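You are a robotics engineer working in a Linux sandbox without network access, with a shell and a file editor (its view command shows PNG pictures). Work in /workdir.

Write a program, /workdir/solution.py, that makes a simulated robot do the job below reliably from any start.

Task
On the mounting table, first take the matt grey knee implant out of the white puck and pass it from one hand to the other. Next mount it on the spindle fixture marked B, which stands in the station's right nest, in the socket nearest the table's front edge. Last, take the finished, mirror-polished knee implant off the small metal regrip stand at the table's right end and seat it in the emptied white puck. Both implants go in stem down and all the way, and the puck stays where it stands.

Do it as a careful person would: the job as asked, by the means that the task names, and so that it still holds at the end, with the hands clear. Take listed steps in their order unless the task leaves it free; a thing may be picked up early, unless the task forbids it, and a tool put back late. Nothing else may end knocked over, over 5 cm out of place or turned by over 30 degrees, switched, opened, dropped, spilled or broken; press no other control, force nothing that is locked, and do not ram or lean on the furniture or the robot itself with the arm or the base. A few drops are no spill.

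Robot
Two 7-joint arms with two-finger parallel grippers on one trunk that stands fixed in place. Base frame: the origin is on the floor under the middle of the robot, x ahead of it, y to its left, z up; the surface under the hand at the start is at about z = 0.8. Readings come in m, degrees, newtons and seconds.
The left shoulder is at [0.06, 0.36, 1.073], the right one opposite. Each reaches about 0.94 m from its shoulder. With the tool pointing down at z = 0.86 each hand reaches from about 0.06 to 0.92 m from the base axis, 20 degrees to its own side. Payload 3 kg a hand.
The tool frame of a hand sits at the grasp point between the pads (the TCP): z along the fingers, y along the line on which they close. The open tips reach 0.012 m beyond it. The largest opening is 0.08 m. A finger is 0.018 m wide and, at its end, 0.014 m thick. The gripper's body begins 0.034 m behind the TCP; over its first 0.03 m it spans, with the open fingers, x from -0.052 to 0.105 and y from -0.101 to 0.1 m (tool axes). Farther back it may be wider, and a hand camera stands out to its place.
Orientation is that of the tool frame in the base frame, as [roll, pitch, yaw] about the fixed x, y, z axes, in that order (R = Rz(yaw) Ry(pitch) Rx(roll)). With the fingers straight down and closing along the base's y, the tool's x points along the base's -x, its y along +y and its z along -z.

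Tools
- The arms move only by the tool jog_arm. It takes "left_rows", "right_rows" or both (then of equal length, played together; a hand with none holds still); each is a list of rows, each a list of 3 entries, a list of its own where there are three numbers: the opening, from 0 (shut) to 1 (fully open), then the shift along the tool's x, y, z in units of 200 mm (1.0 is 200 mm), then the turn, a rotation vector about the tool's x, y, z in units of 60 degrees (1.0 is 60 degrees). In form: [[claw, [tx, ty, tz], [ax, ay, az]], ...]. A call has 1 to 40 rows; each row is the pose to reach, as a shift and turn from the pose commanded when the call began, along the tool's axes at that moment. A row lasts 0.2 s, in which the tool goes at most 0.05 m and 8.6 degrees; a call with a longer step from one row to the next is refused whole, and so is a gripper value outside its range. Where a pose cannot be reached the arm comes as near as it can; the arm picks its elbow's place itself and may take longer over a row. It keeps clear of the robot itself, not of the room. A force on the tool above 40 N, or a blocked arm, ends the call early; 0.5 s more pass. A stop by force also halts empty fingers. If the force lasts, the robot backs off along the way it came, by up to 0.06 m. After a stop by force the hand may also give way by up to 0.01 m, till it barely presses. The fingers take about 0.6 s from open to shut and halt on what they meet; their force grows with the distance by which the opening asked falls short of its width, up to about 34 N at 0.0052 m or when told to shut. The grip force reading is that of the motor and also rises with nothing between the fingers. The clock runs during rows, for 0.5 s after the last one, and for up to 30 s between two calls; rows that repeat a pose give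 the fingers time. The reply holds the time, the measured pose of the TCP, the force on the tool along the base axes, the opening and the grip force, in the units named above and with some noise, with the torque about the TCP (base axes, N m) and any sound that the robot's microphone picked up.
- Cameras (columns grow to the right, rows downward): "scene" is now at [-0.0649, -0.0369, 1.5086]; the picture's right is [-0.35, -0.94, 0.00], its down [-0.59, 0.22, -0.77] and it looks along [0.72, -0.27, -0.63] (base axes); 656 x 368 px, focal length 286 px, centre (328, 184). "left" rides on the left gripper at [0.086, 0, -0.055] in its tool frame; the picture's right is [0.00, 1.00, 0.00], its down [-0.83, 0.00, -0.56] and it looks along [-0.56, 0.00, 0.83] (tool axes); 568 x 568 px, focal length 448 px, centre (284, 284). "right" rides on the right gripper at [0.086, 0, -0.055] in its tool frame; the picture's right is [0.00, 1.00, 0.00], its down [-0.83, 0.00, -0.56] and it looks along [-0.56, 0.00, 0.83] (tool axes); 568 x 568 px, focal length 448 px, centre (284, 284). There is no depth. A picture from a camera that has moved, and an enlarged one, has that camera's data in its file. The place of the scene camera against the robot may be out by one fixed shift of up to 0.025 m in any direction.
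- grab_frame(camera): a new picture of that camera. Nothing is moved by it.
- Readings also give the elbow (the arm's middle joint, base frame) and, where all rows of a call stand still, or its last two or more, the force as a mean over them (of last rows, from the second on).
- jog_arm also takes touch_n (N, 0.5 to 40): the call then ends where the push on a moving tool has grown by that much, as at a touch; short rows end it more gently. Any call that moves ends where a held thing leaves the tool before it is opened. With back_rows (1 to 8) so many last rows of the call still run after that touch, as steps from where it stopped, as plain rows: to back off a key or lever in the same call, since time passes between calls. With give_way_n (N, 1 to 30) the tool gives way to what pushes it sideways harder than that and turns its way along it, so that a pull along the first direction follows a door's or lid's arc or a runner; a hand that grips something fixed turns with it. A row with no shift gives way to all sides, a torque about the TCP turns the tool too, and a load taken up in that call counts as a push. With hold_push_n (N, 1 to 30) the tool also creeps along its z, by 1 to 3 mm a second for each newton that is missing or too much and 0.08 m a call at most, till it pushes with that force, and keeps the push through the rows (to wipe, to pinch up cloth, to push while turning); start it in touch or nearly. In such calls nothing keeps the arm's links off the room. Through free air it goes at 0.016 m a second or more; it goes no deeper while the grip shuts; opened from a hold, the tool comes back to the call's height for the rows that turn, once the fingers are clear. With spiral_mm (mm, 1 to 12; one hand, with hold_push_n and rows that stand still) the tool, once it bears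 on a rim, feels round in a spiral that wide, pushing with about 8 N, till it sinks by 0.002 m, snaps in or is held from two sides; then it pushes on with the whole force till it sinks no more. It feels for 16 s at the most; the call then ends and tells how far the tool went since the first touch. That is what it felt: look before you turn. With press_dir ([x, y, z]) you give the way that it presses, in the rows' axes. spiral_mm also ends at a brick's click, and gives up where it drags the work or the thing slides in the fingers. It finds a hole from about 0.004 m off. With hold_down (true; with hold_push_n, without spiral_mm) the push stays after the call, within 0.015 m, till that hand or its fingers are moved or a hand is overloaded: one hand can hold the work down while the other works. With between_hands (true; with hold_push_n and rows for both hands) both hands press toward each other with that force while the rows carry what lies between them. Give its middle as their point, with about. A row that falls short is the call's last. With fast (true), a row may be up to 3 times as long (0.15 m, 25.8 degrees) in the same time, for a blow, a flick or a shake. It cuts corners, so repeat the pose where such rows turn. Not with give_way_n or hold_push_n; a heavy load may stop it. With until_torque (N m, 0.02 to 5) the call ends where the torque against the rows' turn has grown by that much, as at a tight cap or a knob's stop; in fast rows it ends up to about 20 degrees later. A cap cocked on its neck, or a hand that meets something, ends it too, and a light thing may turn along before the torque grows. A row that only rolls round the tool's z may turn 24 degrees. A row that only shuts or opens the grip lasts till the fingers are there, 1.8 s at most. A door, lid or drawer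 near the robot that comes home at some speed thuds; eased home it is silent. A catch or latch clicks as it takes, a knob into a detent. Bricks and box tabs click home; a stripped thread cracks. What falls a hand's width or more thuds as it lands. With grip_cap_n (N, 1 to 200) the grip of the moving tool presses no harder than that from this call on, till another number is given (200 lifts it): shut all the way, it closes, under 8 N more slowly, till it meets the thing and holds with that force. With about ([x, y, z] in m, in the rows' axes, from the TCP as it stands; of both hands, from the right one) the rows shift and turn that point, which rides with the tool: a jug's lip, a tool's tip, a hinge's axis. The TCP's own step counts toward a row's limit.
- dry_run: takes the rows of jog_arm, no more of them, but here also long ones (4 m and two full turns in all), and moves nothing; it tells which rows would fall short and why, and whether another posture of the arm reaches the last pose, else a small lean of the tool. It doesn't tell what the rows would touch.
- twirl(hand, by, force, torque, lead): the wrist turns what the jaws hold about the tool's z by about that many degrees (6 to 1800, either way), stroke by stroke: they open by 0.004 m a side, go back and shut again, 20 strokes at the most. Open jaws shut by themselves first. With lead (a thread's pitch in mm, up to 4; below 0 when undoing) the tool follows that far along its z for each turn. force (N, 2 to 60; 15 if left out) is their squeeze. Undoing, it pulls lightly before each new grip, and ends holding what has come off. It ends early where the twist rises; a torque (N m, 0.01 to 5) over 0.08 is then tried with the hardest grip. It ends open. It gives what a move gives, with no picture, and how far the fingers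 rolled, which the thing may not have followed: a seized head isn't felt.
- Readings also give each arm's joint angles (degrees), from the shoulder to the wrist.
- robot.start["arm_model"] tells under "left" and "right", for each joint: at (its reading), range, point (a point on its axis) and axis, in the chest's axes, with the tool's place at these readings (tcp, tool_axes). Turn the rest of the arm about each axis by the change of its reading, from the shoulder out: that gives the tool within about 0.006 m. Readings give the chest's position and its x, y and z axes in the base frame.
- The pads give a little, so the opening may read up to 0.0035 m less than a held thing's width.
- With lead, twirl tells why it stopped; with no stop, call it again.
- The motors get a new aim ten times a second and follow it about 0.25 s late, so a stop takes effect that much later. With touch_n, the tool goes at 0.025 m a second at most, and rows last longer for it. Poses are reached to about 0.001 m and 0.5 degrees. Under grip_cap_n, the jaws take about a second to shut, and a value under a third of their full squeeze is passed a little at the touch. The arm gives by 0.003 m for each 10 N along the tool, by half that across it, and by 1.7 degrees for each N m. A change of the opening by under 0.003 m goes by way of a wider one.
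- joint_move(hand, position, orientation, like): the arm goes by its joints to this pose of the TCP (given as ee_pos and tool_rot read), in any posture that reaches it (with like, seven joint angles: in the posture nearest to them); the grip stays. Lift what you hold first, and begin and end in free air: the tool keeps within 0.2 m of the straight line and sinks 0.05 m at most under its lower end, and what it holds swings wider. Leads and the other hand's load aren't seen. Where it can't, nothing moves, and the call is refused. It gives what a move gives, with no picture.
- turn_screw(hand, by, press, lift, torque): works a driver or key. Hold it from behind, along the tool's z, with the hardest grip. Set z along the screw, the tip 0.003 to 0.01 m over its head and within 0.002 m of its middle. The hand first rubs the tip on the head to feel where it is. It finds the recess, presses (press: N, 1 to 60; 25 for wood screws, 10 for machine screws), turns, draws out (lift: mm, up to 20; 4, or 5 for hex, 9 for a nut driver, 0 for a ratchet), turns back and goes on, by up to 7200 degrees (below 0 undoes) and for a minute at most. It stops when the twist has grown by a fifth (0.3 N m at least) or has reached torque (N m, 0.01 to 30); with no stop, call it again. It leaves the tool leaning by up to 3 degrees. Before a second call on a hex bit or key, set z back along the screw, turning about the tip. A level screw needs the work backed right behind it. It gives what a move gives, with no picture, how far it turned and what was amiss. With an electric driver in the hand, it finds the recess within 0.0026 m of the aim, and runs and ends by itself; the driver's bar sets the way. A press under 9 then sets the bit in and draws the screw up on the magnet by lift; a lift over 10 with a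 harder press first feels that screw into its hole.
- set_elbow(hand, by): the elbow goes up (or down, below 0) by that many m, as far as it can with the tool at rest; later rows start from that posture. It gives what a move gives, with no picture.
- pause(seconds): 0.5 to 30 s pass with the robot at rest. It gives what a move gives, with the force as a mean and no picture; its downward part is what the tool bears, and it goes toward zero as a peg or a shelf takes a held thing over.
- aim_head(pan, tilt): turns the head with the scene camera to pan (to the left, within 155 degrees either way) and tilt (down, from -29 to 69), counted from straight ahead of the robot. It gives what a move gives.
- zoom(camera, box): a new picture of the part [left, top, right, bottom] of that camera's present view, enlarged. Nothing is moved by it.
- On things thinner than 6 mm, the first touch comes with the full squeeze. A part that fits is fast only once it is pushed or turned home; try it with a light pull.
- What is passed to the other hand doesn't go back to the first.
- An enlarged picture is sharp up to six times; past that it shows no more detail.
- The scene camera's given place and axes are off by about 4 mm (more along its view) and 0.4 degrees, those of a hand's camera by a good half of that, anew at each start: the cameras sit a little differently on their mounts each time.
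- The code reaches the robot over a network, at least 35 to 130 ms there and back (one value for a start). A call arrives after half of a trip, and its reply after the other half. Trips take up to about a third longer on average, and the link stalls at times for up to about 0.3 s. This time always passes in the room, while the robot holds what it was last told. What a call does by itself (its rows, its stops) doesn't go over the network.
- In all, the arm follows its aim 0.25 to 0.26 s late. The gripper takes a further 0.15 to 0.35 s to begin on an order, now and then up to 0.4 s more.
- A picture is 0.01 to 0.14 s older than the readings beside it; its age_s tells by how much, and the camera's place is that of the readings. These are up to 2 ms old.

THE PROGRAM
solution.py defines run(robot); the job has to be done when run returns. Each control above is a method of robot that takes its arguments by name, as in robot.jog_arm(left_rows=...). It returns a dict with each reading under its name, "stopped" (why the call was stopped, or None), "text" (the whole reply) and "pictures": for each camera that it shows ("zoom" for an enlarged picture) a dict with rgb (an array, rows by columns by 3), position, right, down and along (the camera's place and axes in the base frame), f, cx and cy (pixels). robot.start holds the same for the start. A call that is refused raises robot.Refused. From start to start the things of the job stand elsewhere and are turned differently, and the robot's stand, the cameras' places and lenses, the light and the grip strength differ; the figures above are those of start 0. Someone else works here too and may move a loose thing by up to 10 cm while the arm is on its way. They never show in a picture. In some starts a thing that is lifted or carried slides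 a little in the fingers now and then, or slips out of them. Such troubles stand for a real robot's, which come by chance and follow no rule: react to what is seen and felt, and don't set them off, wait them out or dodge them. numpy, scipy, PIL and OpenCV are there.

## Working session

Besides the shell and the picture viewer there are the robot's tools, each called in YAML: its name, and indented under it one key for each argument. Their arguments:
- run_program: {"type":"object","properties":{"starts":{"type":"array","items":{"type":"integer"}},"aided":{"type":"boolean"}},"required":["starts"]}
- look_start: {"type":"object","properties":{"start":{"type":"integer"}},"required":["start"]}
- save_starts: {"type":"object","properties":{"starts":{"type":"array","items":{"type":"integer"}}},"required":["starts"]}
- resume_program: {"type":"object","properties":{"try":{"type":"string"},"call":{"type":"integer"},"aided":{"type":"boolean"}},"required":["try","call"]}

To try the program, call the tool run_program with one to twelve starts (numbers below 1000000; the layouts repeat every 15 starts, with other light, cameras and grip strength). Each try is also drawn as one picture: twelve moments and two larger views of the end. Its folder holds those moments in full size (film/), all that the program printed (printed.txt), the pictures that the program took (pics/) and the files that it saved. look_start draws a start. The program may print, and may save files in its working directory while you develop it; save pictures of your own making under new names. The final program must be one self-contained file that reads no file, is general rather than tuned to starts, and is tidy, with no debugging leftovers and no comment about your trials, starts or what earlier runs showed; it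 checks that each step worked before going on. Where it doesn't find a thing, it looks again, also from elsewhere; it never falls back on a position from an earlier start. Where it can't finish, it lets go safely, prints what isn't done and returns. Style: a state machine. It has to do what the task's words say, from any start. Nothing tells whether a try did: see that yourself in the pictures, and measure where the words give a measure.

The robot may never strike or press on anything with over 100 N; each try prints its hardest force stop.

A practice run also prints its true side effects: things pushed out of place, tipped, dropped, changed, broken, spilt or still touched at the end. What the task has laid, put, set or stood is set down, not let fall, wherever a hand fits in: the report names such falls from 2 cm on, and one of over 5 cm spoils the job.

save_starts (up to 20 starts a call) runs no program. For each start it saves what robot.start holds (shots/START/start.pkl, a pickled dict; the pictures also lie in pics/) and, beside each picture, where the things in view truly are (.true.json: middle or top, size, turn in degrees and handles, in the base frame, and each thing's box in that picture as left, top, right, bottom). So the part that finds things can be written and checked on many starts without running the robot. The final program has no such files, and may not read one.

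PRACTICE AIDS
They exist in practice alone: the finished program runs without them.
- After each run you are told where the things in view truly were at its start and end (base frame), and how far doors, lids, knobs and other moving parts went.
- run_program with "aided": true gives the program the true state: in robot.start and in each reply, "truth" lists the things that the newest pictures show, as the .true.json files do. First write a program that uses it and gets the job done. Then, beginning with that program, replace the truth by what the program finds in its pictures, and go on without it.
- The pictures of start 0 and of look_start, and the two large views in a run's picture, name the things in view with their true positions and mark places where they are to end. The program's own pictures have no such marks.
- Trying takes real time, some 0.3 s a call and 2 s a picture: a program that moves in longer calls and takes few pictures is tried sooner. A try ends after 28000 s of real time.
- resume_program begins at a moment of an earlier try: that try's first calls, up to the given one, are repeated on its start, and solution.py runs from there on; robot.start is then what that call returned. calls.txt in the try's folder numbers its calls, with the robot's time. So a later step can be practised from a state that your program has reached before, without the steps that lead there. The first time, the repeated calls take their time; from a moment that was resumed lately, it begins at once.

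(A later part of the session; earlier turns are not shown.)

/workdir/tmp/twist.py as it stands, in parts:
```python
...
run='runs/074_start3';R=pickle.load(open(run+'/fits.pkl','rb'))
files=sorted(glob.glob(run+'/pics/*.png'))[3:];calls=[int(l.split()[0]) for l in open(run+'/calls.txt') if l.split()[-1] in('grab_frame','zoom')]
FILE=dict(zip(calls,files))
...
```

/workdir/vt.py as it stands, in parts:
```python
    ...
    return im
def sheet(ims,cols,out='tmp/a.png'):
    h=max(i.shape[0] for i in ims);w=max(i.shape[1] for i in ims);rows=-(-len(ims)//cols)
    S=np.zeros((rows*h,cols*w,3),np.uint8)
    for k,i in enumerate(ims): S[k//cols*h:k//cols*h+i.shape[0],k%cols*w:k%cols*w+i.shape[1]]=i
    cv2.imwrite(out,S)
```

run_program:
  starts: [3000,3001,3002,3003,3004,3005,3006,3007,3008,3009,3010,3011]

```text
start 3000: the program ran to its end; ended at 225 s after 99 calls; force stops 0; side effects: none; picture: runs/076_start3000/film.png
truly, at the start (base frame, m): matt knee implant middle [0.53, -0.3, 0.859], turned -90.0 degrees; fixture B socket 1 top [0.845, -0.01, 1.03], turned -110.0 degrees; polished knee implant middle [0.695, -0.65, 1.029], turned -30.0 degrees; white puck socket top [0.53, -0.3, 0.82], turned -90.0 degrees; spindle fixture middle [0.9, -0.01, 1.19], turned -90.0 degrees
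truly, at the end (base frame, m): matt knee implant middle [0.845, -0.01, 1.069], turned -97.0 degrees; fixture B socket 1 top [0.845, -0.01, 1.03], turned -110.0 degrees; polished knee implant middle [0.529, -0.302, 0.859], turned 30.0 degrees; white puck socket top [0.529, -0.301, 0.82], turned -90.0 degrees; catch tray middle [0.695, -0.02, 0.807], turned -90.0 degrees; right turning nest middle [0.9, -0.01, 0.959], turned to -0.0 degrees (shut 0.0, open 360.0); spindle fixture middle [0.9, -0.01, 1.19], turned -90.0 degrees; left turning nest middle [0.9, 0.31, 0.959], turned to 0.0 degrees (shut 0.0, open 360.0); spindle fixture middle [0.9, 0.31, 1.19], turned -90.0 degrees; middle table drawer middle [0.62, 0.257, 0.665], slid to 0.0 (shut 0.0, open 0.38)
truly, parts that move: right turning nest turns from 0 (shut) to 360 (open) degrees: -0 at the start, -0 to -0 on the way, -0 at the end; left turning nest turns from 0 (shut) to 360 (open) degrees: 0 at the start, 0 to 0 on the way, 0 at the end; middle table drawer slides from 0 (shut) to 380 (open) mm: 0 at the start, 0 to 0 on the way, 0 at the end; right table drawer slides from 0 (shut) to 380 (open) mm: 0 at the start, 0 to 0 on the way, 0 at the end
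The job is done.

start 3001: the program ran to its end; ended at 225 s after 104 calls; force stops 0; side effects: none; picture: runs/076_start3001/film.png
truly, at the start (base frame, m): matt knee implant middle [0.465, -0.3, 0.859], turned -90.0 degrees; fixture B socket 1 top [0.795, -0.01, 1.03], turned -110.0 degrees; polished knee implant middle [0.645, -0.65, 1.029], turned -30.0 degrees; white puck socket top [0.465, -0.3, 0.82], turned -90.0 degrees
truly, at the end (base frame, m): matt knee implant middle [0.796, -0.01, 1.069], turned -99.0 degrees; fixture B socket 1 top [0.795, -0.01, 1.03], turned -110.0 degrees; polished knee implant middle [0.464, -0.299, 0.859], turned 30.0 degrees; white puck socket top [0.465, -0.3, 0.82], turned -90.0 degrees; catch tray middle [0.63, -0.02, 0.807], turned -90.0 degrees; right turning nest middle [0.85, -0.01, 0.959], turned to 0.0 degrees (shut 0.0, open 360.0); spindle fixture middle [0.85, -0.01, 1.19], turned -90.0 degrees; left turning nest middle [0.85, 0.31, 0.959], turned to 0.0 degrees (shut 0.0, open 360.0); spindle fixture middle [0.85, 0.31, 1.19], turned -90.0 degrees; middle table drawer middle [0.57, 0.257, 0.665], slid to 0.0 (shut 0.0, open 0.38)
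truly, parts that move: right turning nest turns from 0 (shut) to 360 (open) degrees: -0 at the start, -0 to -0 on the way, 0 at the end; left turning nest turns from 0 (shut) to 360 (open) degrees: 0 at the start, 0 to 0 on the way, 0 at the end; middle table drawer slides from 0 (shut) to 380 (open) mm: 0 at the start, 0 to 0 on the way, 0 at the end; right table drawer slides from 0 (shut) to 380 (open) mm: 0 at the start, 0 to 0 on the way, 0 at the end
The job is done.

start 3002: the program ran to its end; ended at 212 s after 94 calls; force stops 0; side effects: none; picture: runs/076_start3002/film.png
truly, at the start (base frame, m): matt knee implant middle [0.578, -0.3, 0.859], turned -90.0 degrees; fixture B socket 1 top [0.795, -0.01, 1.03], turned -110.0 degrees; polished knee implant middle [0.645, -0.65, 1.029], turned -30.0 degrees; white puck socket top [0.578, -0.3, 0.82], turned -90.0 degrees; spindle fixture middle [0.85, -0.01, 1.19], turned -90.0 degrees; right turning nest middle [0.85, -0.01, 0.959], turned to -0.0 degrees (shut 0.0, open 360.0); spindle fixture middle [0.85, 0.31, 1.19], turned -90.0 degrees
truly, at the end (base frame, m): matt knee implant middle [0.796, -0.01, 1.069], turned -102.0 degrees; fixture B socket 1 top [0.795, -0.01, 1.03], turned -110.0 degrees; polished knee implant middle [0.579, -0.302, 0.859], turned 30.0 degrees; white puck socket top [0.578, -0.3, 0.82], turned -90.0 degrees; right turning nest middle [0.85, -0.01, 0.959], turned to 0.0 degrees (shut 0.0, open 360.0); catch tray middle [0.743, -0.02, 0.807], turned -90.0 degrees; spindle fixture middle [0.85, -0.01, 1.19], turned -90.0 degrees; catch tray middle [0.743, 0.3, 0.807], turned -90.0 degrees; left turning nest middle [0.85, 0.31, 0.959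], turned to 0.0 degrees (shut 0.0, open 360.0); spindle fixture middle [0.85, 0.31, 1.19], turned -90.0 degrees; middle table drawer middle [0.57, 0.257, 0.665], slid to 0.0 (shut 0.0, open 0.38)
truly, parts that move: right turning nest turns from 0 (shut) to 360 (open) degrees: -0 at the start, -0 to -0 on the way, 0 at the end; left turning nest turns from 0 (shut) to 360 (open) degrees: 0 at the start, 0 to 0 on the way, 0 at the end; middle table drawer slides from 0 (shut) to 380 (open) mm: 0 at the start, 0 to 0 on the way, 0 at the end; right table drawer slides from 0 (shut) to 380 (open) mm: 0 at the start, 0 to 0 on the way, 0 at the end
The job is done.

start 3003: the program ran to its end; ended at 228 s after 101 calls; force stops 0; side effects: none; picture: runs/076_start3003/film.png
truly, at the start (base frame, m): matt knee implant middle [0.447, -0.3, 0.859], turned -90.0 degrees; fixture B socket 1 top [0.795, -0.01, 1.03], turned -110.0 degrees; polished knee implant middle [0.645, -0.65, 1.029], turned -30.0 degrees; white puck socket top [0.447, -0.3, 0.82], turned -90.0 degrees
truly, at the end (base frame, m): matt knee implant middle [0.795, -0.01, 1.069], turned -99.0 degrees; fixture B socket 1 top [0.795, -0.01, 1.03], turned -110.0 degrees; polished knee implant middle [0.448, -0.301, 0.859], turned 30.0 degrees; white puck socket top [0.447, -0.3, 0.82], turned -90.0 degrees; catch tray middle [0.612, -0.02, 0.807], turned -90.0 degrees; right turning nest middle [0.85, -0.01, 0.959], turned to 0.0 degrees (shut 0.0, open 360.0); spindle fixture middle [0.85, -0.01, 1.19], turned -90.0 degrees; left turning nest middle [0.85, 0.31, 0.959], turned to 0.0 degrees (shut 0.0, open 360.0); spindle fixture middle [0.85, 0.31, 1.19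], turned -90.0 degrees; middle table drawer middle [0.57, 0.257, 0.665], slid to 0.0 (shut 0.0, open 0.38)
truly, parts that move: right turning nest turns from 0 (shut) to 360 (open) degrees: -0 at the start, -0 to -0 on the way, 0 at the end; left turning nest turns from 0 (shut) to 360 (open) degrees: 0 at the start, 0 to 0 on the way, 0 at the end; middle table drawer slides from 0 (shut) to 380 (open) mm: 0 at the start, 0 to 0 on the way, 0 at the end; right table drawer slides from 0 (shut) to 380 (open) mm: 0 at the start, 0 to 0 on the way, 0 at the end
The job is done.

start 3004: the program ran to its end; ended at 215 s after 100 calls; force stops 0; side effects: none; picture: runs/076_start3004/film.png
truly, at the start (base frame, m): matt knee implant middle [0.452, -0.3, 0.859], turned -90.0 degrees; fixture B socket 1 top [0.795, -0.01, 1.03], turned -110.0 degrees; polished knee implant middle [0.645, -0.65, 1.029], turned -30.0 degrees; white puck socket top [0.452, -0.3, 0.82], turned -90.0 degrees
truly, at the end (base frame, m): matt knee implant middle [0.796, -0.01, 1.069], turned -98.0 degrees; fixture B socket 1 top [0.795, -0.01, 1.03], turned -110.0 degrees; polished knee implant middle [0.452, -0.301, 0.859], turned 30.0 degrees; white puck socket top [0.452, -0.3, 0.82], turned -90.0 degrees; catch tray middle [0.617, -0.02, 0.807], turned -90.0 degrees; right turning nest middle [0.85, -0.01, 0.959], turned to -0.0 degrees (shut 0.0, open 360.0); spindle fixture middle [0.85, -0.01, 1.19], turned -90.0 degrees; left turning nest middle [0.85, 0.31, 0.959], turned to 0.0 degrees (shut 0.0, open 360.0); spindle fixture middle [0.85, 0.31, 1.19], turned -90.0 degrees; middle table drawer middle [0.57, 0.257, 0.665], slid to 0.0 (shut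 0.0, open 0.38)
truly, parts that move: right turning nest turns from 0 (shut) to 360 (open) degrees: -0 at the start, -0 to -0 on the way, -0 at the end; left turning nest turns from 0 (shut) to 360 (open) degrees: 0 at the start, 0 to 0 on the way, 0 at the end; middle table drawer slides from 0 (shut) to 380 (open) mm: 0 at the start, 0 to 0 on the way, 0 at the end; right table drawer slides from 0 (shut) to 380 (open) mm: 0 at the start, 0 to 0 on the way, 0 at the end
The job is done.

start 3005: the program ran to its end; ended at 215 s after 95 calls; force stops 0; side effects: none; picture: runs/076_start3005/film.png
truly, at the start (base frame, m): matt knee implant middle [0.505, -0.3, 0.859], turned -90.0 degrees; fixture B socket 1 top [0.845, -0.01, 1.03], turned -110.0 degrees; polished knee implant middle [0.695, -0.65, 1.029], turned -30.0 degrees; white puck socket top [0.505, -0.3, 0.82], turned -90.0 degrees
truly, at the end (base frame, m): matt knee implant middle [0.846, -0.01, 1.069], turned -99.0 degrees; fixture B socket 1 top [0.845, -0.01, 1.03], turned -110.0 degrees; polished knee implant middle [0.506, -0.3, 0.859], turned 29.0 degrees; white puck socket top [0.505, -0.3, 0.82], turned -90.0 degrees; catch tray middle [0.67, -0.02, 0.807], turned -90.0 degrees; right turning nest middle [0.9, -0.01, 0.959], turned to -0.0 degrees (shut 0.0, open 360.0); spindle fixture middle [0.9, -0.01, 1.19], turned -90.0 degrees; left turning nest middle [0.9, 0.31, 0.959], turned to 0.0 degrees (shut 0.0, open 360.0); spindle fixture middle [0.9, 0.31, 1.19], turned -90.0 degrees; middle table drawer middle [0.62, 0.257, 0.665], slid to 0.0 (shut 0.0, open 0.38)
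truly, parts that move: right turning nest turns from 0 (shut) to 360 (open) degrees: -0 at the start, -0 to -0 on the way, -0 at the end; left turning nest turns from 0 (shut) to 360 (open) degrees: 0 at the start, 0 to 0 on the way, 0 at the end; middle table drawer slides from 0 (shut) to 380 (open) mm: 0 at the start, 0 to 0 on the way, 0 at the end; right table drawer slides from 0 (shut) to 380 (open) mm: 0 at the start, 0 to 0 on the way, 0 at the end
The job is done.

start 3006: the program ran to its end; ended at 237 s after 108 calls; force stops 0; side effects: none; picture: runs/076_start3006/film.png
truly, at the start (base frame, m): matt knee implant middle [0.552, -0.25, 0.859], turned -90.0 degrees; fixture B socket 1 top [0.745, 0.04, 1.03], turned -110.0 degrees; polished knee implant middle [0.595, -0.6, 1.029], turned -30.0 degrees; white puck socket top [0.552, -0.25, 0.82], turned -90.0 degrees; spindle fixture middle [0.8, 0.04, 1.19], turned -90.0 degrees; right turning nest middle [0.8, 0.04, 0.959], turned to -0.0 degrees (shut 0.0, open 360.0); spindle fixture middle [0.8, 0.36, 1.19], turned -90.0 degrees
truly, at the end (base frame, m): matt knee implant middle [0.746, 0.039, 1.069], turned -94.0 degrees; fixture B socket 1 top [0.745, 0.04, 1.03], turned -110.0 degrees; polished knee implant middle [0.553, -0.25, 0.859], turned 30.0 degrees; white puck socket top [0.552, -0.25, 0.82], turned -90.0 degrees; right turning nest middle [0.8, 0.04, 0.959], turned to -0.0 degrees (shut 0.0, open 360.0); catch tray middle [0.717, 0.03, 0.807], turned -90.0 degrees; spindle fixture middle [0.8, 0.04, 1.19], turned -90.0 degrees; left turning nest middle [0.8, 0.36, 0.959], turned to 0.0 degrees (shut 0.0, open 360.0); catch tray middle [0.717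, 0.35, 0.807], turned -90.0 degrees; spindle fixture middle [0.8, 0.36, 1.19], turned -90.0 degrees; middle table drawer middle [0.52, 0.307, 0.665], slid to 0.0 (shut 0.0, open 0.38); carrier puck middle [0.552, -0.25, 0.823], turned -90.0 degrees
truly, parts that move: right turning nest turns from 0 (shut) to 360 (open) degrees: -0 at the start, -0 to -0 on the way, -0 at the end; left turning nest turns from 0 (shut) to 360 (open) degrees: 0 at the start, 0 to 0 on the way, 0 at the end; middle table drawer slides from 0 (shut) to 380 (open) mm: 0 at the start, 0 to 0 on the way, 0 at the end; right table drawer slides from 0 (shut) to 380 (open) mm: 0 at the start, 0 to 0 on the way, 0 at the end
The job is done.

start 3007: the program ran to its end; ended at 226 s after 103 calls; force stops 0; side effects: none; picture: runs/076_start3007/film.png
truly, at the start (base frame, m): matt knee implant middle [0.536, -0.25, 0.859], turned -90.0 degrees; fixture B socket 1 top [0.845, 0.04, 1.03], turned -110.0 degrees; polished knee implant middle [0.695, -0.6, 1.029], turned -30.0 degrees; white puck socket top [0.536, -0.25, 0.82], turned -90.0 degrees
truly, at the end (base frame, m): matt knee implant middle [0.846, 0.039, 1.069], turned -96.0 degrees; fixture B socket 1 top [0.845, 0.04, 1.03], turned -110.0 degrees; polished knee implant middle [0.537, -0.251, 0.859], turned 30.0 degrees; white puck socket top [0.536, -0.25, 0.82], turned -90.0 degrees; catch tray middle [0.701, 0.03, 0.807], turned -90.0 degrees; right turning nest middle [0.9, 0.04, 0.959], turned to 0.0 degrees (shut 0.0, open 360.0); spindle fixture middle [0.9, 0.04, 1.19], turned -90.0 degrees; catch tray middle [0.701, 0.35, 0.807], turned -90.0 degrees; left turning nest middle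 [0.9, 0.36, 0.959], turned to 0.0 degrees (shut 0.0, open 360.0); spindle fixture middle [0.9, 0.36, 1.19], turned -90.0 degrees; middle table drawer middle [0.62, 0.307, 0.665], slid to 0.0 (shut 0.0, open 0.38); carrier puck middle [0.536, -0.25, 0.823], turned -90.0 degrees
truly, parts that move: right turning nest turns from 0 (shut) to 360 (open) degrees: -0 at the start, -0 to -0 on the way, 0 at the end; left turning nest turns from 0 (shut) to 360 (open) degrees: 0 at the start, 0 to 0 on the way, 0 at the end; middle table drawer slides from 0 (shut) to 380 (open) mm: 0 at the start, 0 to 0 on the way, 0 at the end; right table drawer slides from 0 (shut) to 380 (open) mm: 0 at the start, 0 to 0 on the way, 0 at the end
The job is done.

start 3008: the program ran to its end; ended at 276 s after 129 calls; force stops 0; side effects: none; picture: runs/076_start3008/film.png
truly, at the start (base frame, m): matt knee implant middle [0.428, -0.35, 0.859], turned -90.0 degrees; fixture B socket 1 top [0.745, -0.06, 1.03], turned -110.0 degrees; polished knee implant middle [0.595, -0.7, 1.029], turned -30.0 degrees; white puck socket top [0.428, -0.35, 0.82], turned -90.0 degrees; spindle fixture middle [0.8, -0.06, 1.19], turned -90.0 degrees
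truly, at the end (base frame, m): matt knee implant middle [0.746, -0.06, 1.069], turned -108.0 degrees; fixture B socket 1 top [0.745, -0.06, 1.03], turned -110.0 degrees; polished knee implant middle [0.428, -0.349, 0.859], turned 31.0 degrees; white puck socket top [0.428, -0.35, 0.82], turned -90.0 degrees; catch tray middle [0.593, -0.07, 0.807], turned -90.0 degrees; right turning nest middle [0.8, -0.06, 0.959], turned to 0.0 degrees (shut 0.0, open 360.0); spindle fixture middle [0.8, -0.06, 1.19], turned -90.0 degrees; left turning nest middle [0.8, 0.26, 0.959], turned to 0.0 degrees (shut 0.0, open 360.0); spindle fixture middle [0.8, 0.26, 1.19], turned -90.0 degrees; middle table drawer middle [0.52, 0.207, 0.665], slid to 0.0 (shut 0.0, open 0.38)
truly, parts that move: right turning nest turns from 0 (shut) to 360 (open) degrees: -0 at the start, -0 to -0 on the way, 0 at the end; left turning nest turns from 0 (shut) to 360 (open) degrees: 0 at the start, 0 to 0 on the way, 0 at the end; middle table drawer slides from 0 (shut) to 380 (open) mm: 0 at the start, 0 to 0 on the way, 0 at the end; right table drawer slides from 0 (shut) to 380 (open) mm: 0 at the start, 0 to 0 on the way, 0 at the end
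The job is done.

start 3009: the program ran to its end; ended at 257 s after 118 calls; force stops 0; side effects: none; picture: runs/076_start3009/film.png
truly, at the start (base frame, m): matt knee implant middle [0.411, -0.3, 0.859], turned -90.0 degrees; fixture B socket 1 top [0.745, -0.01, 1.03], turned -110.0 degrees; polished knee implant middle [0.578, -0.666, 1.029], turned 133.0 degrees; white puck socket top [0.411, -0.3, 0.82], turned -90.0 degrees; spindle fixture middle [0.8, -0.01, 1.19], turned -90.0 degrees
truly, at the end (base frame, m): matt knee implant middle [0.745, -0.01, 1.069], turned -102.0 degrees; fixture B socket 1 top [0.745, -0.01, 1.03], turned -110.0 degrees; polished knee implant middle [0.412, -0.3, 0.859], turned 30.0 degrees; white puck socket top [0.412, -0.3, 0.82], turned -90.0 degrees; catch tray middle [0.576, -0.02, 0.807], turned -90.0 degrees; right turning nest middle [0.8, -0.01, 0.959], turned to 0.0 degrees (shut 0.0, open 360.0); spindle fixture middle [0.8, -0.01, 1.19], turned -90.0 degrees; left turning nest middle [0.8, 0.31, 0.959], turned to 0.0 degrees (shut 0.0, open 360.0); spindle fixture middle [0.8, 0.31, 1.19], turned -90.0 degrees; middle table drawer middle [0.52, 0.257, 0.665], slid to 0.0 (shut 0.0, open 0.38)
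truly, parts that move: right turning nest turns from 0 (shut) to 360 (open) degrees: -0 at the start, -0 to -0 on the way, 0 at the end; left turning nest turns from 0 (shut) to 360 (open) degrees: 0 at the start, 0 to 0 on the way, 0 at the end; middle table drawer slides from 0 (shut) to 380 (open) mm: 0 at the start, 0 to 0 on the way, 0 at the end; right table drawer slides from 0 (shut) to 380 (open) mm: 0 at the start, 0 to 0 on the way, 0 at the end
The job is done.

start 3010: the program ran to its end; ended at 214 s after 100 calls; force stops 0; side effects: none; picture: runs/076_start3010/film.png
truly, at the start (base frame, m): matt knee implant middle [0.593, -0.25, 0.859], turned -90.0 degrees; fixture B socket 1 top [0.795, 0.04, 1.03], turned -110.0 degrees; polished knee implant middle [0.645, -0.6, 1.029], turned -30.0 degrees; white puck socket top [0.593, -0.25, 0.82], turned -90.0 degrees
truly, at the end (base frame, m): matt knee implant middle [0.793, 0.04, 1.069], turned -92.0 degrees; fixture B socket 1 top [0.795, 0.04, 1.03], turned -110.0 degrees; polished knee implant middle [0.594, -0.252, 0.859], turned 30.0 degrees; white puck socket top [0.593, -0.25, 0.82], turned -90.0 degrees; right turning nest middle [0.85, 0.04, 0.959], turned to 0.0 degrees (shut 0.0, open 360.0); catch tray middle [0.758, 0.03, 0.807], turned -90.0 degrees; spindle fixture middle [0.85, 0.04, 1.19], turned -90.0 degrees; left turning nest middle [0.85, 0.36, 0.959], turned to 0.0 degrees (shut 0.0, open 360.0); catch tray middle [0.758, 0.35, 0.807], turned -90.0 degrees; spindle fixture middle [0.85, 0.36, 1.19], turned -90.0 degrees; middle table drawer middle [0.57, 0.307, 0.665], slid to 0.0 (shut 0.0, open 0.38); carrier puck middle [0.593, -0.25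, 0.823], turned -90.0 degrees
truly, parts that move: right turning nest turns from 0 (shut) to 360 (open) degrees: -0 at the start, -0 to -0 on the way, 0 at the end; left turning nest turns from 0 (shut) to 360 (open) degrees: 0 at the start, 0 to 0 on the way, 0 at the end; middle table drawer slides from 0 (shut) to 380 (open) mm: 0 at the start, 0 to 0 on the way, 0 at the end; right table drawer slides from 0 (shut) to 380 (open) mm: 0 at the start, 0 to 0 on the way, 0 at the end
The job is done.

start 3011: the program ran to its end; ended at 210 s after 94 calls; force stops 0; side effects: none; picture: runs/076_start3011/film.png
truly, at the start (base frame, m): matt knee implant middle [0.454, -0.3, 0.859], turned -90.0 degrees; fixture B socket 1 top [0.795, -0.01, 1.03], turned -110.0 degrees; polished knee implant middle [0.645, -0.65, 1.029], turned -30.0 degrees; white puck socket top [0.454, -0.3, 0.82], turned -90.0 degrees; spindle fixture middle [0.85, -0.01, 1.19], turned -90.0 degrees
truly, at the end (base frame, m): matt knee implant middle [0.794, -0.01, 1.069], turned -100.0 degrees; fixture B socket 1 top [0.795, -0.01, 1.03], turned -110.0 degrees; polished knee implant middle [0.454, -0.302, 0.859], turned 30.0 degrees; white puck socket top [0.454, -0.301, 0.82], turned -90.0 degrees; catch tray middle [0.619, -0.02, 0.807], turned -90.0 degrees; right turning nest middle [0.85, -0.01, 0.959], turned to 0.0 degrees (shut 0.0, open 360.0); spindle fixture middle [0.85, -0.01, 1.19], turned -90.0 degrees; left turning nest middle [0.85, 0.31, 0.959], turned to 0.0 degrees (shut 0.0, open 360.0); spindle fixture middle [0.85, 0.31, 1.19], turned -90.0 degrees; middle table drawer middle [0.57, 0.257, 0.665], slid to 0.0 (shut 0.0, open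 0.38)
truly, parts that move: right turning nest turns from 0 (shut) to 360 (open) degrees: -0 at the start, -0 to -0 on the way, 0 at the end; left turning nest turns from 0 (shut) to 360 (open) degrees: 0 at the start, 0 to 0 on the way, 0 at the end; middle table drawer slides from 0 (shut) to 380 (open) mm: 0 at the start, 0 to 0 on the way, 0 at the end; right table drawer slides from 0 (shut) to 380 (open) mm: 0 at the start, 0 to 0 on the way, 0 at the end
The job is done.
```

View /workdir/runs/076_start3009/film.png

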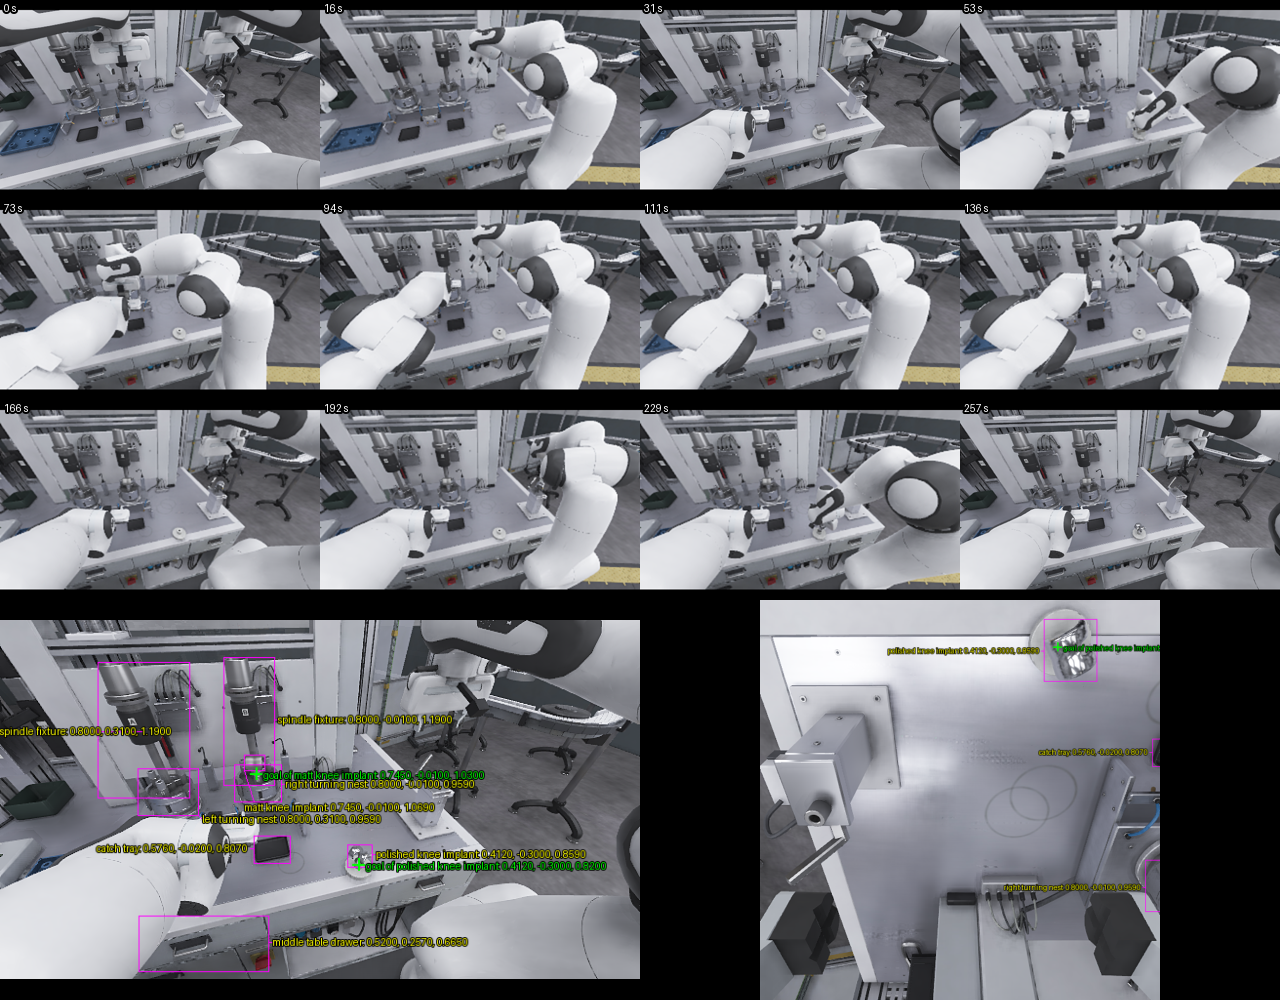

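run_program:
  starts: [2012,123456,3012,3013,3014,51234,86420,197531,333337,642086,718293,905011]

```text
start 2012: the program ran to its end; ended at 211 s after 95 calls; force stops 0; side effects: none; picture: runs/077_start2012/film.png
truly, at the start (base frame, m): matt knee implant middle [0.578, -0.3, 0.859], turned -90.0 degrees; fixture B socket 1 top [0.795, -0.01, 1.03], turned -110.0 degrees; polished knee implant middle [0.645, -0.65, 1.029], turned -30.0 degrees; white puck socket top [0.578, -0.3, 0.82], turned -90.0 degrees
truly, at the end (base frame, m): matt knee implant middle [0.794, -0.01, 1.069], turned -101.0 degrees; fixture B socket 1 top [0.795, -0.01, 1.03], turned -110.0 degrees; polished knee implant middle [0.578, -0.3, 0.859], turned 30.0 degrees; white puck socket top [0.578, -0.3, 0.82], turned -90.0 degrees; right turning nest middle [0.85, -0.01, 0.959], turned to -0.0 degrees (shut 0.0, open 360.0); catch tray middle [0.743, -0.02, 0.807], turned -90.0 degrees; spindle fixture middle [0.85, -0.01, 1.19], turned -90.0 degrees; catch tray middle [0.743, 0.3, 0.807], turned -90.0 degrees; left turning nest middle [0.85, 0.31, 0.959], turned to 0.0 degrees (shut 0.0, open 360.0); spindle fixture middle [0.85, 0.31, 1.19], turned -90.0 degrees; middle table drawer middle [0.57, 0.257, 0.665], slid to 0.0 (shut 0.0, open 0.38)
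truly, parts that move: right turning nest turns from 0 (shut) to 360 (open) degrees: -0 at the start, -0 to -0 on the way, -0 at the end; left turning nest turns from 0 (shut) to 360 (open) degrees: 0 at the start, 0 to 0 on the way, 0 at the end; middle table drawer slides from 0 (shut) to 380 (open) mm: 0 at the start, 0 to 0 on the way, 0 at the end; right table drawer slides from 0 (shut) to 380 (open) mm: 0 at the start, 0 to 0 on the way, 0 at the end
The job is done.

start 123456: the program ran to its end; ended at 214 s after 99 calls; force stops 0; side effects: none; picture: runs/077_start123456/film.png
truly, at the start (base frame, m): matt knee implant middle [0.552, -0.25, 0.859], turned -90.0 degrees; fixture B socket 1 top [0.745, 0.04, 1.03], turned -110.0 degrees; polished knee implant middle [0.595, -0.6, 1.029], turned -30.0 degrees; white puck socket top [0.552, -0.25, 0.82], turned -90.0 degrees
truly, at the end (base frame, m): matt knee implant middle [0.745, 0.04, 1.069], turned -90.0 degrees; fixture B socket 1 top [0.745, 0.04, 1.03], turned -110.0 degrees; polished knee implant middle [0.551, -0.25, 0.859], turned 29.0 degrees; white puck socket top [0.552, -0.25, 0.82], turned -90.0 degrees; right turning nest middle [0.8, 0.04, 0.959], turned to -0.0 degrees (shut 0.0, open 360.0); spindle fixture middle [0.8, 0.04, 1.19], turned -90.0 degrees; catch tray middle [0.717, 0.03, 0.807], turned -90.0 degrees; left turning nest middle [0.8, 0.36, 0.959], turned to 0.0 degrees (shut 0.0, open 360.0); catch tray middle [0.717, 0.35, 0.807], turned -90.0 degrees; spindle fixture middle [0.8, 0.36, 1.19], turned -90.0 degrees; middle table drawer middle [0.52, 0.307, 0.665], slid to 0.0 (shut 0.0, open 0.38); carrier puck middle [0.552, -0.25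, 0.823], turned -90.0 degrees
truly, parts that move: right turning nest turns from 0 (shut) to 360 (open) degrees: -0 at the start, -0 to -0 on the way, -0 at the end; left turning nest turns from 0 (shut) to 360 (open) degrees: 0 at the start, 0 to 0 on the way, 0 at the end; middle table drawer slides from 0 (shut) to 380 (open) mm: 0 at the start, 0 to 0 on the way, 0 at the end; right table drawer slides from 0 (shut) to 380 (open) mm: 0 at the start, 0 to 0 on the way, 0 at the end
The job is done.

start 3012: the program ran to its end; ended at 249 s after 109 calls; force stops 0; side effects: none; picture: runs/077_start3012/film.png
truly, at the start (base frame, m): matt knee implant middle [0.422, -0.3, 0.859], turned -90.0 degrees; fixture B socket 1 top [0.745, -0.01, 1.03], turned -110.0 degrees; polished knee implant middle [0.595, -0.65, 1.029], turned -30.0 degrees; white puck socket top [0.422, -0.3, 0.82], turned -90.0 degrees; spindle fixture middle [0.8, -0.01, 1.19], turned -90.0 degrees
truly, at the end (base frame, m): matt knee implant middle [0.745, -0.01, 1.069], turned -97.0 degrees; fixture B socket 1 top [0.745, -0.01, 1.03], turned -110.0 degrees; polished knee implant middle [0.422, -0.3, 0.859], turned 30.0 degrees; white puck socket top [0.422, -0.3, 0.82], turned -90.0 degrees; catch tray middle [0.587, -0.02, 0.807], turned -90.0 degrees; right turning nest middle [0.8, -0.01, 0.959], turned to 0.0 degrees (shut 0.0, open 360.0); spindle fixture middle [0.8, -0.01, 1.19], turned -90.0 degrees; left turning nest middle [0.8, 0.31, 0.959], turned to 0.0 degrees (shut 0.0, open 360.0); spindle fixture middle [0.8, 0.31, 1.19], turned -90.0 degrees; middle table drawer middle [0.52, 0.257, 0.665], slid to 0.0 (shut 0.0, open 0.38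)
truly, parts that move: right turning nest turns from 0 (shut) to 360 (open) degrees: -0 at the start, -0 to -0 on the way, 0 at the end; left turning nest turns from 0 (shut) to 360 (open) degrees: 0 at the start, 0 to 0 on the way, 0 at the end; middle table drawer slides from 0 (shut) to 380 (open) mm: 0 at the start, 0 to 0 on the way, 0 at the end; right table drawer slides from 0 (shut) to 380 (open) mm: 0 at the start, 0 to 0 on the way, 0 at the end
insert_polished: the stem did not enter the puck
The job is done.

start 3013: the program ran to its end; ended at 233 s after 103 calls; force stops 0; side effects: none; picture: runs/077_start3013/film.png
truly, at the start (base frame, m): matt knee implant middle [0.56, -0.3, 0.859], turned -90.0 degrees; fixture B socket 1 top [0.845, -0.01, 1.03], turned -110.0 degrees; polished knee implant middle [0.695, -0.65, 1.029], turned -30.0 degrees; white puck socket top [0.56, -0.3, 0.82], turned -90.0 degrees; spindle fixture middle [0.9, -0.01, 1.19], turned -90.0 degrees
truly, at the end (base frame, m): matt knee implant middle [0.845, -0.009, 1.069], turned -107.0 degrees; fixture B socket 1 top [0.845, -0.01, 1.03], turned -110.0 degrees; polished knee implant middle [0.56, -0.301, 0.859], turned 30.0 degrees; white puck socket top [0.56, -0.3, 0.82], turned -90.0 degrees; catch tray middle [0.725, -0.02, 0.807], turned -90.0 degrees; right turning nest middle [0.9, -0.01, 0.959], turned to 0.0 degrees (shut 0.0, open 360.0); spindle fixture middle [0.9, -0.01, 1.19], turned -90.0 degrees; catch tray middle [0.725, 0.3, 0.807], turned -90.0 degrees; left turning nest middle [0.9, 0.31, 0.959], turned to 0.0 degrees (shut 0.0, open 360.0); spindle fixture middle [0.9, 0.31, 1.19], turned -90.0 degrees; middle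 table drawer middle [0.62, 0.257, 0.665], slid to 0.0 (shut 0.0, open 0.38)
truly, parts that move: right turning nest turns from 0 (shut) to 360 (open) degrees: -0 at the start, -0 to -0 on the way, 0 at the end; left turning nest turns from 0 (shut) to 360 (open) degrees: 0 at the start, 0 to 0 on the way, 0 at the end; middle table drawer slides from 0 (shut) to 380 (open) mm: 0 at the start, 0 to 0 on the way, 0 at the end; right table drawer slides from 0 (shut) to 380 (open) mm: 0 at the start, 0 to 0 on the way, 0 at the end
The job is done.

start 3014: the program ran to its end; ended at 266 s after 121 calls; force stops 0; side effects: none; picture: runs/077_start3014/film.png
truly, at the start (base frame, m): matt knee implant middle [0.454, -0.3, 0.859], turned -90.0 degrees; fixture B socket 1 top [0.745, -0.01, 1.03], turned -110.0 degrees; polished knee implant middle [0.595, -0.65, 1.029], turned -30.0 degrees; white puck socket top [0.454, -0.3, 0.82], turned -90.0 degrees; spindle fixture middle [0.8, -0.01, 1.19], turned -90.0 degrees; right turning nest middle [0.8, -0.01, 0.959], turned to -0.0 degrees (shut 0.0, open 360.0)
truly, at the end (base frame, m): matt knee implant middle [0.745, -0.01, 1.069], turned -96.0 degrees; fixture B socket 1 top [0.745, -0.01, 1.03], turned -110.0 degrees; polished knee implant middle [0.456, -0.3, 0.859], turned 30.0 degrees; white puck socket top [0.455, -0.3, 0.82], turned -90.0 degrees; catch tray middle [0.619, -0.02, 0.807], turned -90.0 degrees; right turning nest middle [0.8, -0.01, 0.959], turned to -0.0 degrees (shut 0.0, open 360.0); spindle fixture middle [0.8, -0.01, 1.19], turned -90.0 degrees; catch tray middle [0.619, 0.3, 0.807], turned -90.0 degrees; left turning nest middle [0.8, 0.31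, 0.959], turned to 0.0 degrees (shut 0.0, open 360.0); spindle fixture middle [0.8, 0.31, 1.19], turned -90.0 degrees; middle table drawer middle [0.52, 0.257, 0.665], slid to 0.0 (shut 0.0, open 0.38)
truly, parts that move: right turning nest turns from 0 (shut) to 360 (open) degrees: -0 at the start, -0 to -0 on the way, -0 at the end; left turning nest turns from 0 (shut) to 360 (open) degrees: 0 at the start, 0 to 0 on the way, 0 at the end; middle table drawer slides from 0 (shut) to 380 (open) mm: 0 at the start, 0 to 0 on the way, 0 at the end; right table drawer slides from 0 (shut) to 380 (open) mm: 0 at the start, 0 to 0 on the way, 0 at the end
The job is done.

start 51234: the program ran to its end; ended at 218 s after 98 calls; force stops 0; side effects: none; picture: runs/077_start51234/film.png
truly, at the start (base frame, m): matt knee implant middle [0.411, -0.3, 0.859], turned -90.0 degrees; fixture B socket 1 top [0.745, -0.01, 1.03], turned -110.0 degrees; polished knee implant middle [0.578, -0.666, 1.029], turned 133.0 degrees; white puck socket top [0.411, -0.3, 0.82], turned -90.0 degrees; spindle fixture middle [0.8, -0.01, 1.19], turned -90.0 degrees
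truly, at the end (base frame, m): matt knee implant middle [0.746, -0.011, 1.069], turned -100.0 degrees; fixture B socket 1 top [0.745, -0.01, 1.03], turned -110.0 degrees; polished knee implant middle [0.413, -0.301, 0.859], turned 31.0 degrees; white puck socket top [0.412, -0.3, 0.82], turned -90.0 degrees; catch tray middle [0.576, -0.02, 0.807], turned -90.0 degrees; right turning nest middle [0.8, -0.01, 0.959], turned to 0.0 degrees (shut 0.0, open 360.0); spindle fixture middle [0.8, -0.01, 1.19], turned -90.0 degrees; left turning nest middle [0.8, 0.31, 0.959], turned to 0.0 degrees (shut 0.0, open 360.0); spindle fixture middle [0.8, 0.31, 1.19], turned -90.0 degrees; middle table drawer middle [0.52, 0.257, 0.665], slid to 0.0 (shut 0.0, open 0.38)
truly, parts that move: right turning nest turns from 0 (shut) to 360 (open) degrees: -0 at the start, -0 to -0 on the way, 0 at the end; left turning nest turns from 0 (shut) to 360 (open) degrees: 0 at the start, 0 to 0 on the way, 0 at the end; middle table drawer slides from 0 (shut) to 380 (open) mm: 0 at the start, 0 to 0 on the way, 0 at the end; right table drawer slides from 0 (shut) to 380 (open) mm: 0 at the start, 0 to 0 on the way, 0 at the end
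The job is done.

start 86420: the program ran to its end; ended at 220 s after 99 calls; force stops 0; side effects: none; picture: runs/077_start86420/film.png
truly, at the start (base frame, m): matt knee implant middle [0.505, -0.3, 0.859], turned -90.0 degrees; fixture B socket 1 top [0.845, -0.01, 1.03], turned -110.0 degrees; polished knee implant middle [0.695, -0.65, 1.029], turned -30.0 degrees; white puck socket top [0.505, -0.3, 0.82], turned -90.0 degrees; spindle fixture middle [0.9, -0.01, 1.19], turned -90.0 degrees
truly, at the end (base frame, m): matt knee implant middle [0.845, -0.01, 1.069], turned -101.0 degrees; fixture B socket 1 top [0.845, -0.01, 1.03], turned -110.0 degrees; polished knee implant middle [0.502, -0.302, 0.859], turned 30.0 degrees; white puck socket top [0.502, -0.301, 0.82], turned -90.0 degrees; catch tray middle [0.67, -0.02, 0.807], turned -90.0 degrees; right turning nest middle [0.9, -0.01, 0.959], turned to 0.0 degrees (shut 0.0, open 360.0); spindle fixture middle [0.9, -0.01, 1.19], turned -90.0 degrees; left turning nest middle [0.9, 0.31, 0.959], turned to 0.0 degrees (shut 0.0, open 360.0); spindle fixture middle [0.9, 0.31, 1.19], turned -90.0 degrees; middle table drawer middle [0.62, 0.257, 0.665], slid to 0.0 (shut 0.0, open 0.38)
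truly, parts that move: right turning nest turns from 0 (shut) to 360 (open) degrees: -0 at the start, -0 to -0 on the way, 0 at the end; left turning nest turns from 0 (shut) to 360 (open) degrees: 0 at the start, 0 to 0 on the way, 0 at the end; middle table drawer slides from 0 (shut) to 380 (open) mm: 0 at the start, 0 to 0 on the way, 0 at the end; right table drawer slides from 0 (shut) to 380 (open) mm: 0 at the start, 0 to 0 on the way, 0 at the end
The job is done.

start 197531: the program ran to its end; ended at 205 s after 95 calls; force stops 0; side effects: none; picture: runs/077_start197531/film.png
truly, at the start (base frame, m): matt knee implant middle [0.454, -0.3, 0.859], turned -90.0 degrees; fixture B socket 1 top [0.795, -0.01, 1.03], turned -110.0 degrees; polished knee implant middle [0.645, -0.65, 1.029], turned -30.0 degrees; white puck socket top [0.454, -0.3, 0.82], turned -90.0 degrees
truly, at the end (base frame, m): matt knee implant middle [0.795, -0.01, 1.069], turned -96.0 degrees; fixture B socket 1 top [0.795, -0.01, 1.03], turned -110.0 degrees; polished knee implant middle [0.454, -0.3, 0.859], turned 30.0 degrees; white puck socket top [0.454, -0.299, 0.82], turned -90.0 degrees; catch tray middle [0.619, -0.02, 0.807], turned -90.0 degrees; right turning nest middle [0.85, -0.01, 0.959], turned to -0.0 degrees (shut 0.0, open 360.0); spindle fixture middle [0.85, -0.01, 1.19], turned -90.0 degrees; left turning nest middle [0.85, 0.31, 0.959], turned to 0.0 degrees (shut 0.0, open 360.0); spindle fixture middle [0.85, 0.31, 1.19], turned -90.0 degrees; middle table drawer middle [0.57, 0.257, 0.665], slid to 0.0 (shut 0.0, open 0.38)
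truly, parts that move: right turning nest turns from 0 (shut) to 360 (open) degrees: -0 at the start, -0 to -0 on the way, -0 at the end; left turning nest turns from 0 (shut) to 360 (open) degrees: 0 at the start, 0 to 0 on the way, 0 at the end; middle table drawer slides from 0 (shut) to 380 (open) mm: 0 at the start, 0 to 0 on the way, 0 at the end; right table drawer slides from 0 (shut) to 380 (open) mm: 0 at the start, 0 to 0 on the way, 0 at the end
The job is done.

start 333337: the program ran to its end; ended at 236 s after 108 calls; force stops 0; side effects: none; picture: runs/077_start333337/film.png
truly, at the start (base frame, m): matt knee implant middle [0.536, -0.25, 0.859], turned -90.0 degrees; fixture B socket 1 top [0.845, 0.04, 1.03], turned -110.0 degrees; polished knee implant middle [0.695, -0.6, 1.029], turned -30.0 degrees; white puck socket top [0.536, -0.25, 0.82], turned -90.0 degrees
truly, at the end (base frame, m): matt knee implant middle [0.845, 0.04, 1.069], turned -98.0 degrees; fixture B socket 1 top [0.845, 0.04, 1.03], turned -110.0 degrees; polished knee implant middle [0.535, -0.25, 0.859], turned 30.0 degrees; white puck socket top [0.535, -0.25, 0.82], turned -90.0 degrees; catch tray middle [0.701, 0.03, 0.807], turned -90.0 degrees; right turning nest middle [0.9, 0.04, 0.959], turned to 0.0 degrees (shut 0.0, open 360.0); spindle fixture middle [0.9, 0.04, 1.19], turned -90.0 degrees; catch tray middle [0.701, 0.35, 0.807], turned -90.0 degrees; left turning nest middle [0.9, 0.36, 0.959], turned to 0.0 degrees (shut 0.0, open 360.0); spindle fixture middle [0.9, 0.36, 1.19], turned -90.0 degrees; middle table drawer middle [0.62, 0.307, 0.665], slid to 0.0 (shut 0.0, open 0.38); carrier puck middle [0.535, -0.25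, 0.823], turned -90.0 degrees
truly, parts that move: right turning nest turns from 0 (shut) to 360 (open) degrees: -0 at the start, -0 to -0 on the way, 0 at the end; left turning nest turns from 0 (shut) to 360 (open) degrees: 0 at the start, 0 to 0 on the way, 0 at the end; middle table drawer slides from 0 (shut) to 380 (open) mm: 0 at the start, 0 to 0 on the way, 0 at the end; right table drawer slides from 0 (shut) to 380 (open) mm: 0 at the start, 0 to 0 on the way, 0 at the end
The job is done.

start 642086: the program ran to its end; ended at 212 s after 98 calls; force stops 0; side effects: none; picture: runs/077_start642086/film.png
truly, at the start (base frame, m): matt knee implant middle [0.454, -0.3, 0.859], turned -90.0 degrees; fixture B socket 1 top [0.795, -0.01, 1.03], turned -110.0 degrees; polished knee implant middle [0.645, -0.65, 1.029], turned -30.0 degrees; white puck socket top [0.454, -0.3, 0.82], turned -90.0 degrees
truly, at the end (base frame, m): matt knee implant middle [0.796, -0.01, 1.069], turned -99.0 degrees; fixture B socket 1 top [0.795, -0.01, 1.03], turned -110.0 degrees; polished knee implant middle [0.455, -0.3, 0.859], turned 30.0 degrees; white puck socket top [0.454, -0.3, 0.82], turned -90.0 degrees; catch tray middle [0.619, -0.02, 0.807], turned -90.0 degrees; right turning nest middle [0.85, -0.01, 0.959], turned to 0.0 degrees (shut 0.0, open 360.0); spindle fixture middle [0.85, -0.01, 1.19], turned -90.0 degrees; left turning nest middle [0.85, 0.31, 0.959], turned to 0.0 degrees (shut 0.0, open 360.0); spindle fixture middle [0.85, 0.31, 1.19], turned -90.0 degrees; middle table drawer middle [0.57, 0.257, 0.665], slid to 0.0 (shut 0.0, open 0.38)
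truly, parts that move: right turning nest turns from 0 (shut) to 360 (open) degrees: -0 at the start, -0 to -0 on the way, 0 at the end; left turning nest turns from 0 (shut) to 360 (open) degrees: 0 at the start, 0 to 0 on the way, 0 at the end; middle table drawer slides from 0 (shut) to 380 (open) mm: 0 at the start, 0 to 0 on the way, 0 at the end; right table drawer slides from 0 (shut) to 380 (open) mm: 0 at the start, 0 to 0 on the way, 0 at the end
The job is done.

start 718293: the program ran to its end; ended at 236 s after 110 calls; force stops 0; side effects: none; picture: runs/077_start718293/film.png
truly, at the start (base frame, m): matt knee implant middle [0.447, -0.3, 0.859], turned -90.0 degrees; fixture B socket 1 top [0.795, -0.01, 1.03], turned -110.0 degrees; polished knee implant middle [0.645, -0.65, 1.029], turned -30.0 degrees; white puck socket top [0.447, -0.3, 0.82], turned -90.0 degrees
truly, at the end (base frame, m): matt knee implant middle [0.794, -0.01, 1.069], turned -100.0 degrees; fixture B socket 1 top [0.795, -0.01, 1.03], turned -110.0 degrees; polished knee implant middle [0.448, -0.299, 0.859], turned 30.0 degrees; white puck socket top [0.448, -0.299, 0.82], turned -90.0 degrees; catch tray middle [0.612, -0.02, 0.807], turned -90.0 degrees; right turning nest middle [0.85, -0.01, 0.959], turned to 0.0 degrees (shut 0.0, open 360.0); spindle fixture middle [0.85, -0.01, 1.19], turned -90.0 degrees; left turning nest middle [0.85, 0.31, 0.959], turned to 0.0 degrees (shut 0.0, open 360.0); spindle fixture middle [0.85, 0.31, 1.19], turned -90.0 degrees; middle table drawer middle [0.57, 0.257, 0.665], slid to 0.0 (shut 0.0, open 0.38)
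truly, parts that move: right turning nest turns from 0 (shut) to 360 (open) degrees: -0 at the start, -0 to -0 on the way, 0 at the end; left turning nest turns from 0 (shut) to 360 (open) degrees: 0 at the start, 0 to 0 on the way, 0 at the end; middle table drawer slides from 0 (shut) to 380 (open) mm: 0 at the start, 0 to 0 on the way, 0 at the end; right table drawer slides from 0 (shut) to 380 (open) mm: 0 at the start, 0 to 0 on the way, 0 at the end
The job is done.

start 905011: the program ran to its end; ended at 227 s after 103 calls; force stops 0; side effects: none; picture: runs/077_start905011/film.png
truly, at the start (base frame, m): matt knee implant middle [0.465, -0.3, 0.859], turned -90.0 degrees; fixture B socket 1 top [0.795, -0.01, 1.03], turned -110.0 degrees; polished knee implant middle [0.645, -0.65, 1.029], turned -30.0 degrees; white puck socket top [0.465, -0.3, 0.82], turned -90.0 degrees
truly, at the end (base frame, m): matt knee implant middle [0.794, -0.011, 1.069], turned -101.0 degrees; fixture B socket 1 top [0.795, -0.01, 1.03], turned -110.0 degrees; polished knee implant middle [0.466, -0.302, 0.859], turned 30.0 degrees; white puck socket top [0.465, -0.3, 0.82], turned -90.0 degrees; catch tray middle [0.63, -0.02, 0.807], turned -90.0 degrees; right turning nest middle [0.85, -0.01, 0.959], turned to -0.0 degrees (shut 0.0, open 360.0); spindle fixture middle [0.85, -0.01, 1.19], turned -90.0 degrees; left turning nest middle [0.85, 0.31, 0.959], turned to 0.0 degrees (shut 0.0, open 360.0); spindle fixture middle [0.85, 0.31, 1.19], turned -90.0 degrees; middle table drawer middle [0.57, 0.257, 0.665], slid to 0.0 (shut 0.0, open 0.38)
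truly, parts that move: right turning nest turns from 0 (shut) to 360 (open) degrees: -0 at the start, -0 to -0 on the way, -0 at the end; left turning nest turns from 0 (shut) to 360 (open) degrees: 0 at the start, 0 to 0 on the way, 0 at the end; middle table drawer slides from 0 (shut) to 380 (open) mm: 0 at the start, 0 to 0 on the way, 0 at the end; right table drawer slides from 0 (shut) to 380 (open) mm: 0 at the start, 0 to 0 on the way, 0 at the end
The job is done.
```

```bash
cd /workdir; tail -32 runs/077_start3012/calls.txt | tr '\n' ';'; python3 - <<'EOF'
import glob,cv2,numpy as np
run='runs/077_start3012'
files=sorted(glob.glob(run+'/pics/*.png'))[3:];calls=[int(l.split()[0]) for l in open(run+'/calls.txt') if l.split()[-1] in('grab_frame','zoom')]
ims=[]
for c,f in list(zip(calls,files))[-12:]:
    im=cv2.imread(f)
    if im.shape[:2]!=(568,568): im=cv2.resize(im,(568,568))
    im=cv2.resize(im[130:530,84:484],(320,320));cv2.putText(im,str(c),(4,20),0,.7,(0,255,255),2);ims.append(im)
cv2.imwrite('tmp/a.png',np.vstack([np.hstack(ims[i:i+4]) for i in (0,4,8)]))
EOF
```

```text
78 163.8 s grab_frame;79 167.2 s jog_arm;80 169.1 s jog_arm;81 172.0 s jog_arm;82 175.0 s jog_arm;83 175.2 s grab_frame;84 181.5 s jog_arm;85 181.6 s grab_frame;86 185.0 s jog_arm;87 186.2 s jog_arm;88 186.3 s grab_frame;89 193.6 s jog_arm;90 194.8 s jog_arm;91 194.9 s grab_frame;92 198.5 s jog_arm;93 198.6 s grab_frame;94 202.3 s jog_arm;95 203.6 s jog_arm;96 203.7 s grab_frame;97 209.9 s jog_arm;98 211.1 s jog_arm;99 211.2 s grab_frame;100 219.1 s jog_arm;101 223.5 s jog_arm;102 223.7 s grab_frame;103 227.2 s jog_arm;104 229.5 s jog_arm;105 235.8 s jog_arm;106 235.9 s grab_frame;107 239.4 s jog_arm;108 239.5 s grab_frame;109 249.3 s jog_arm;
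```

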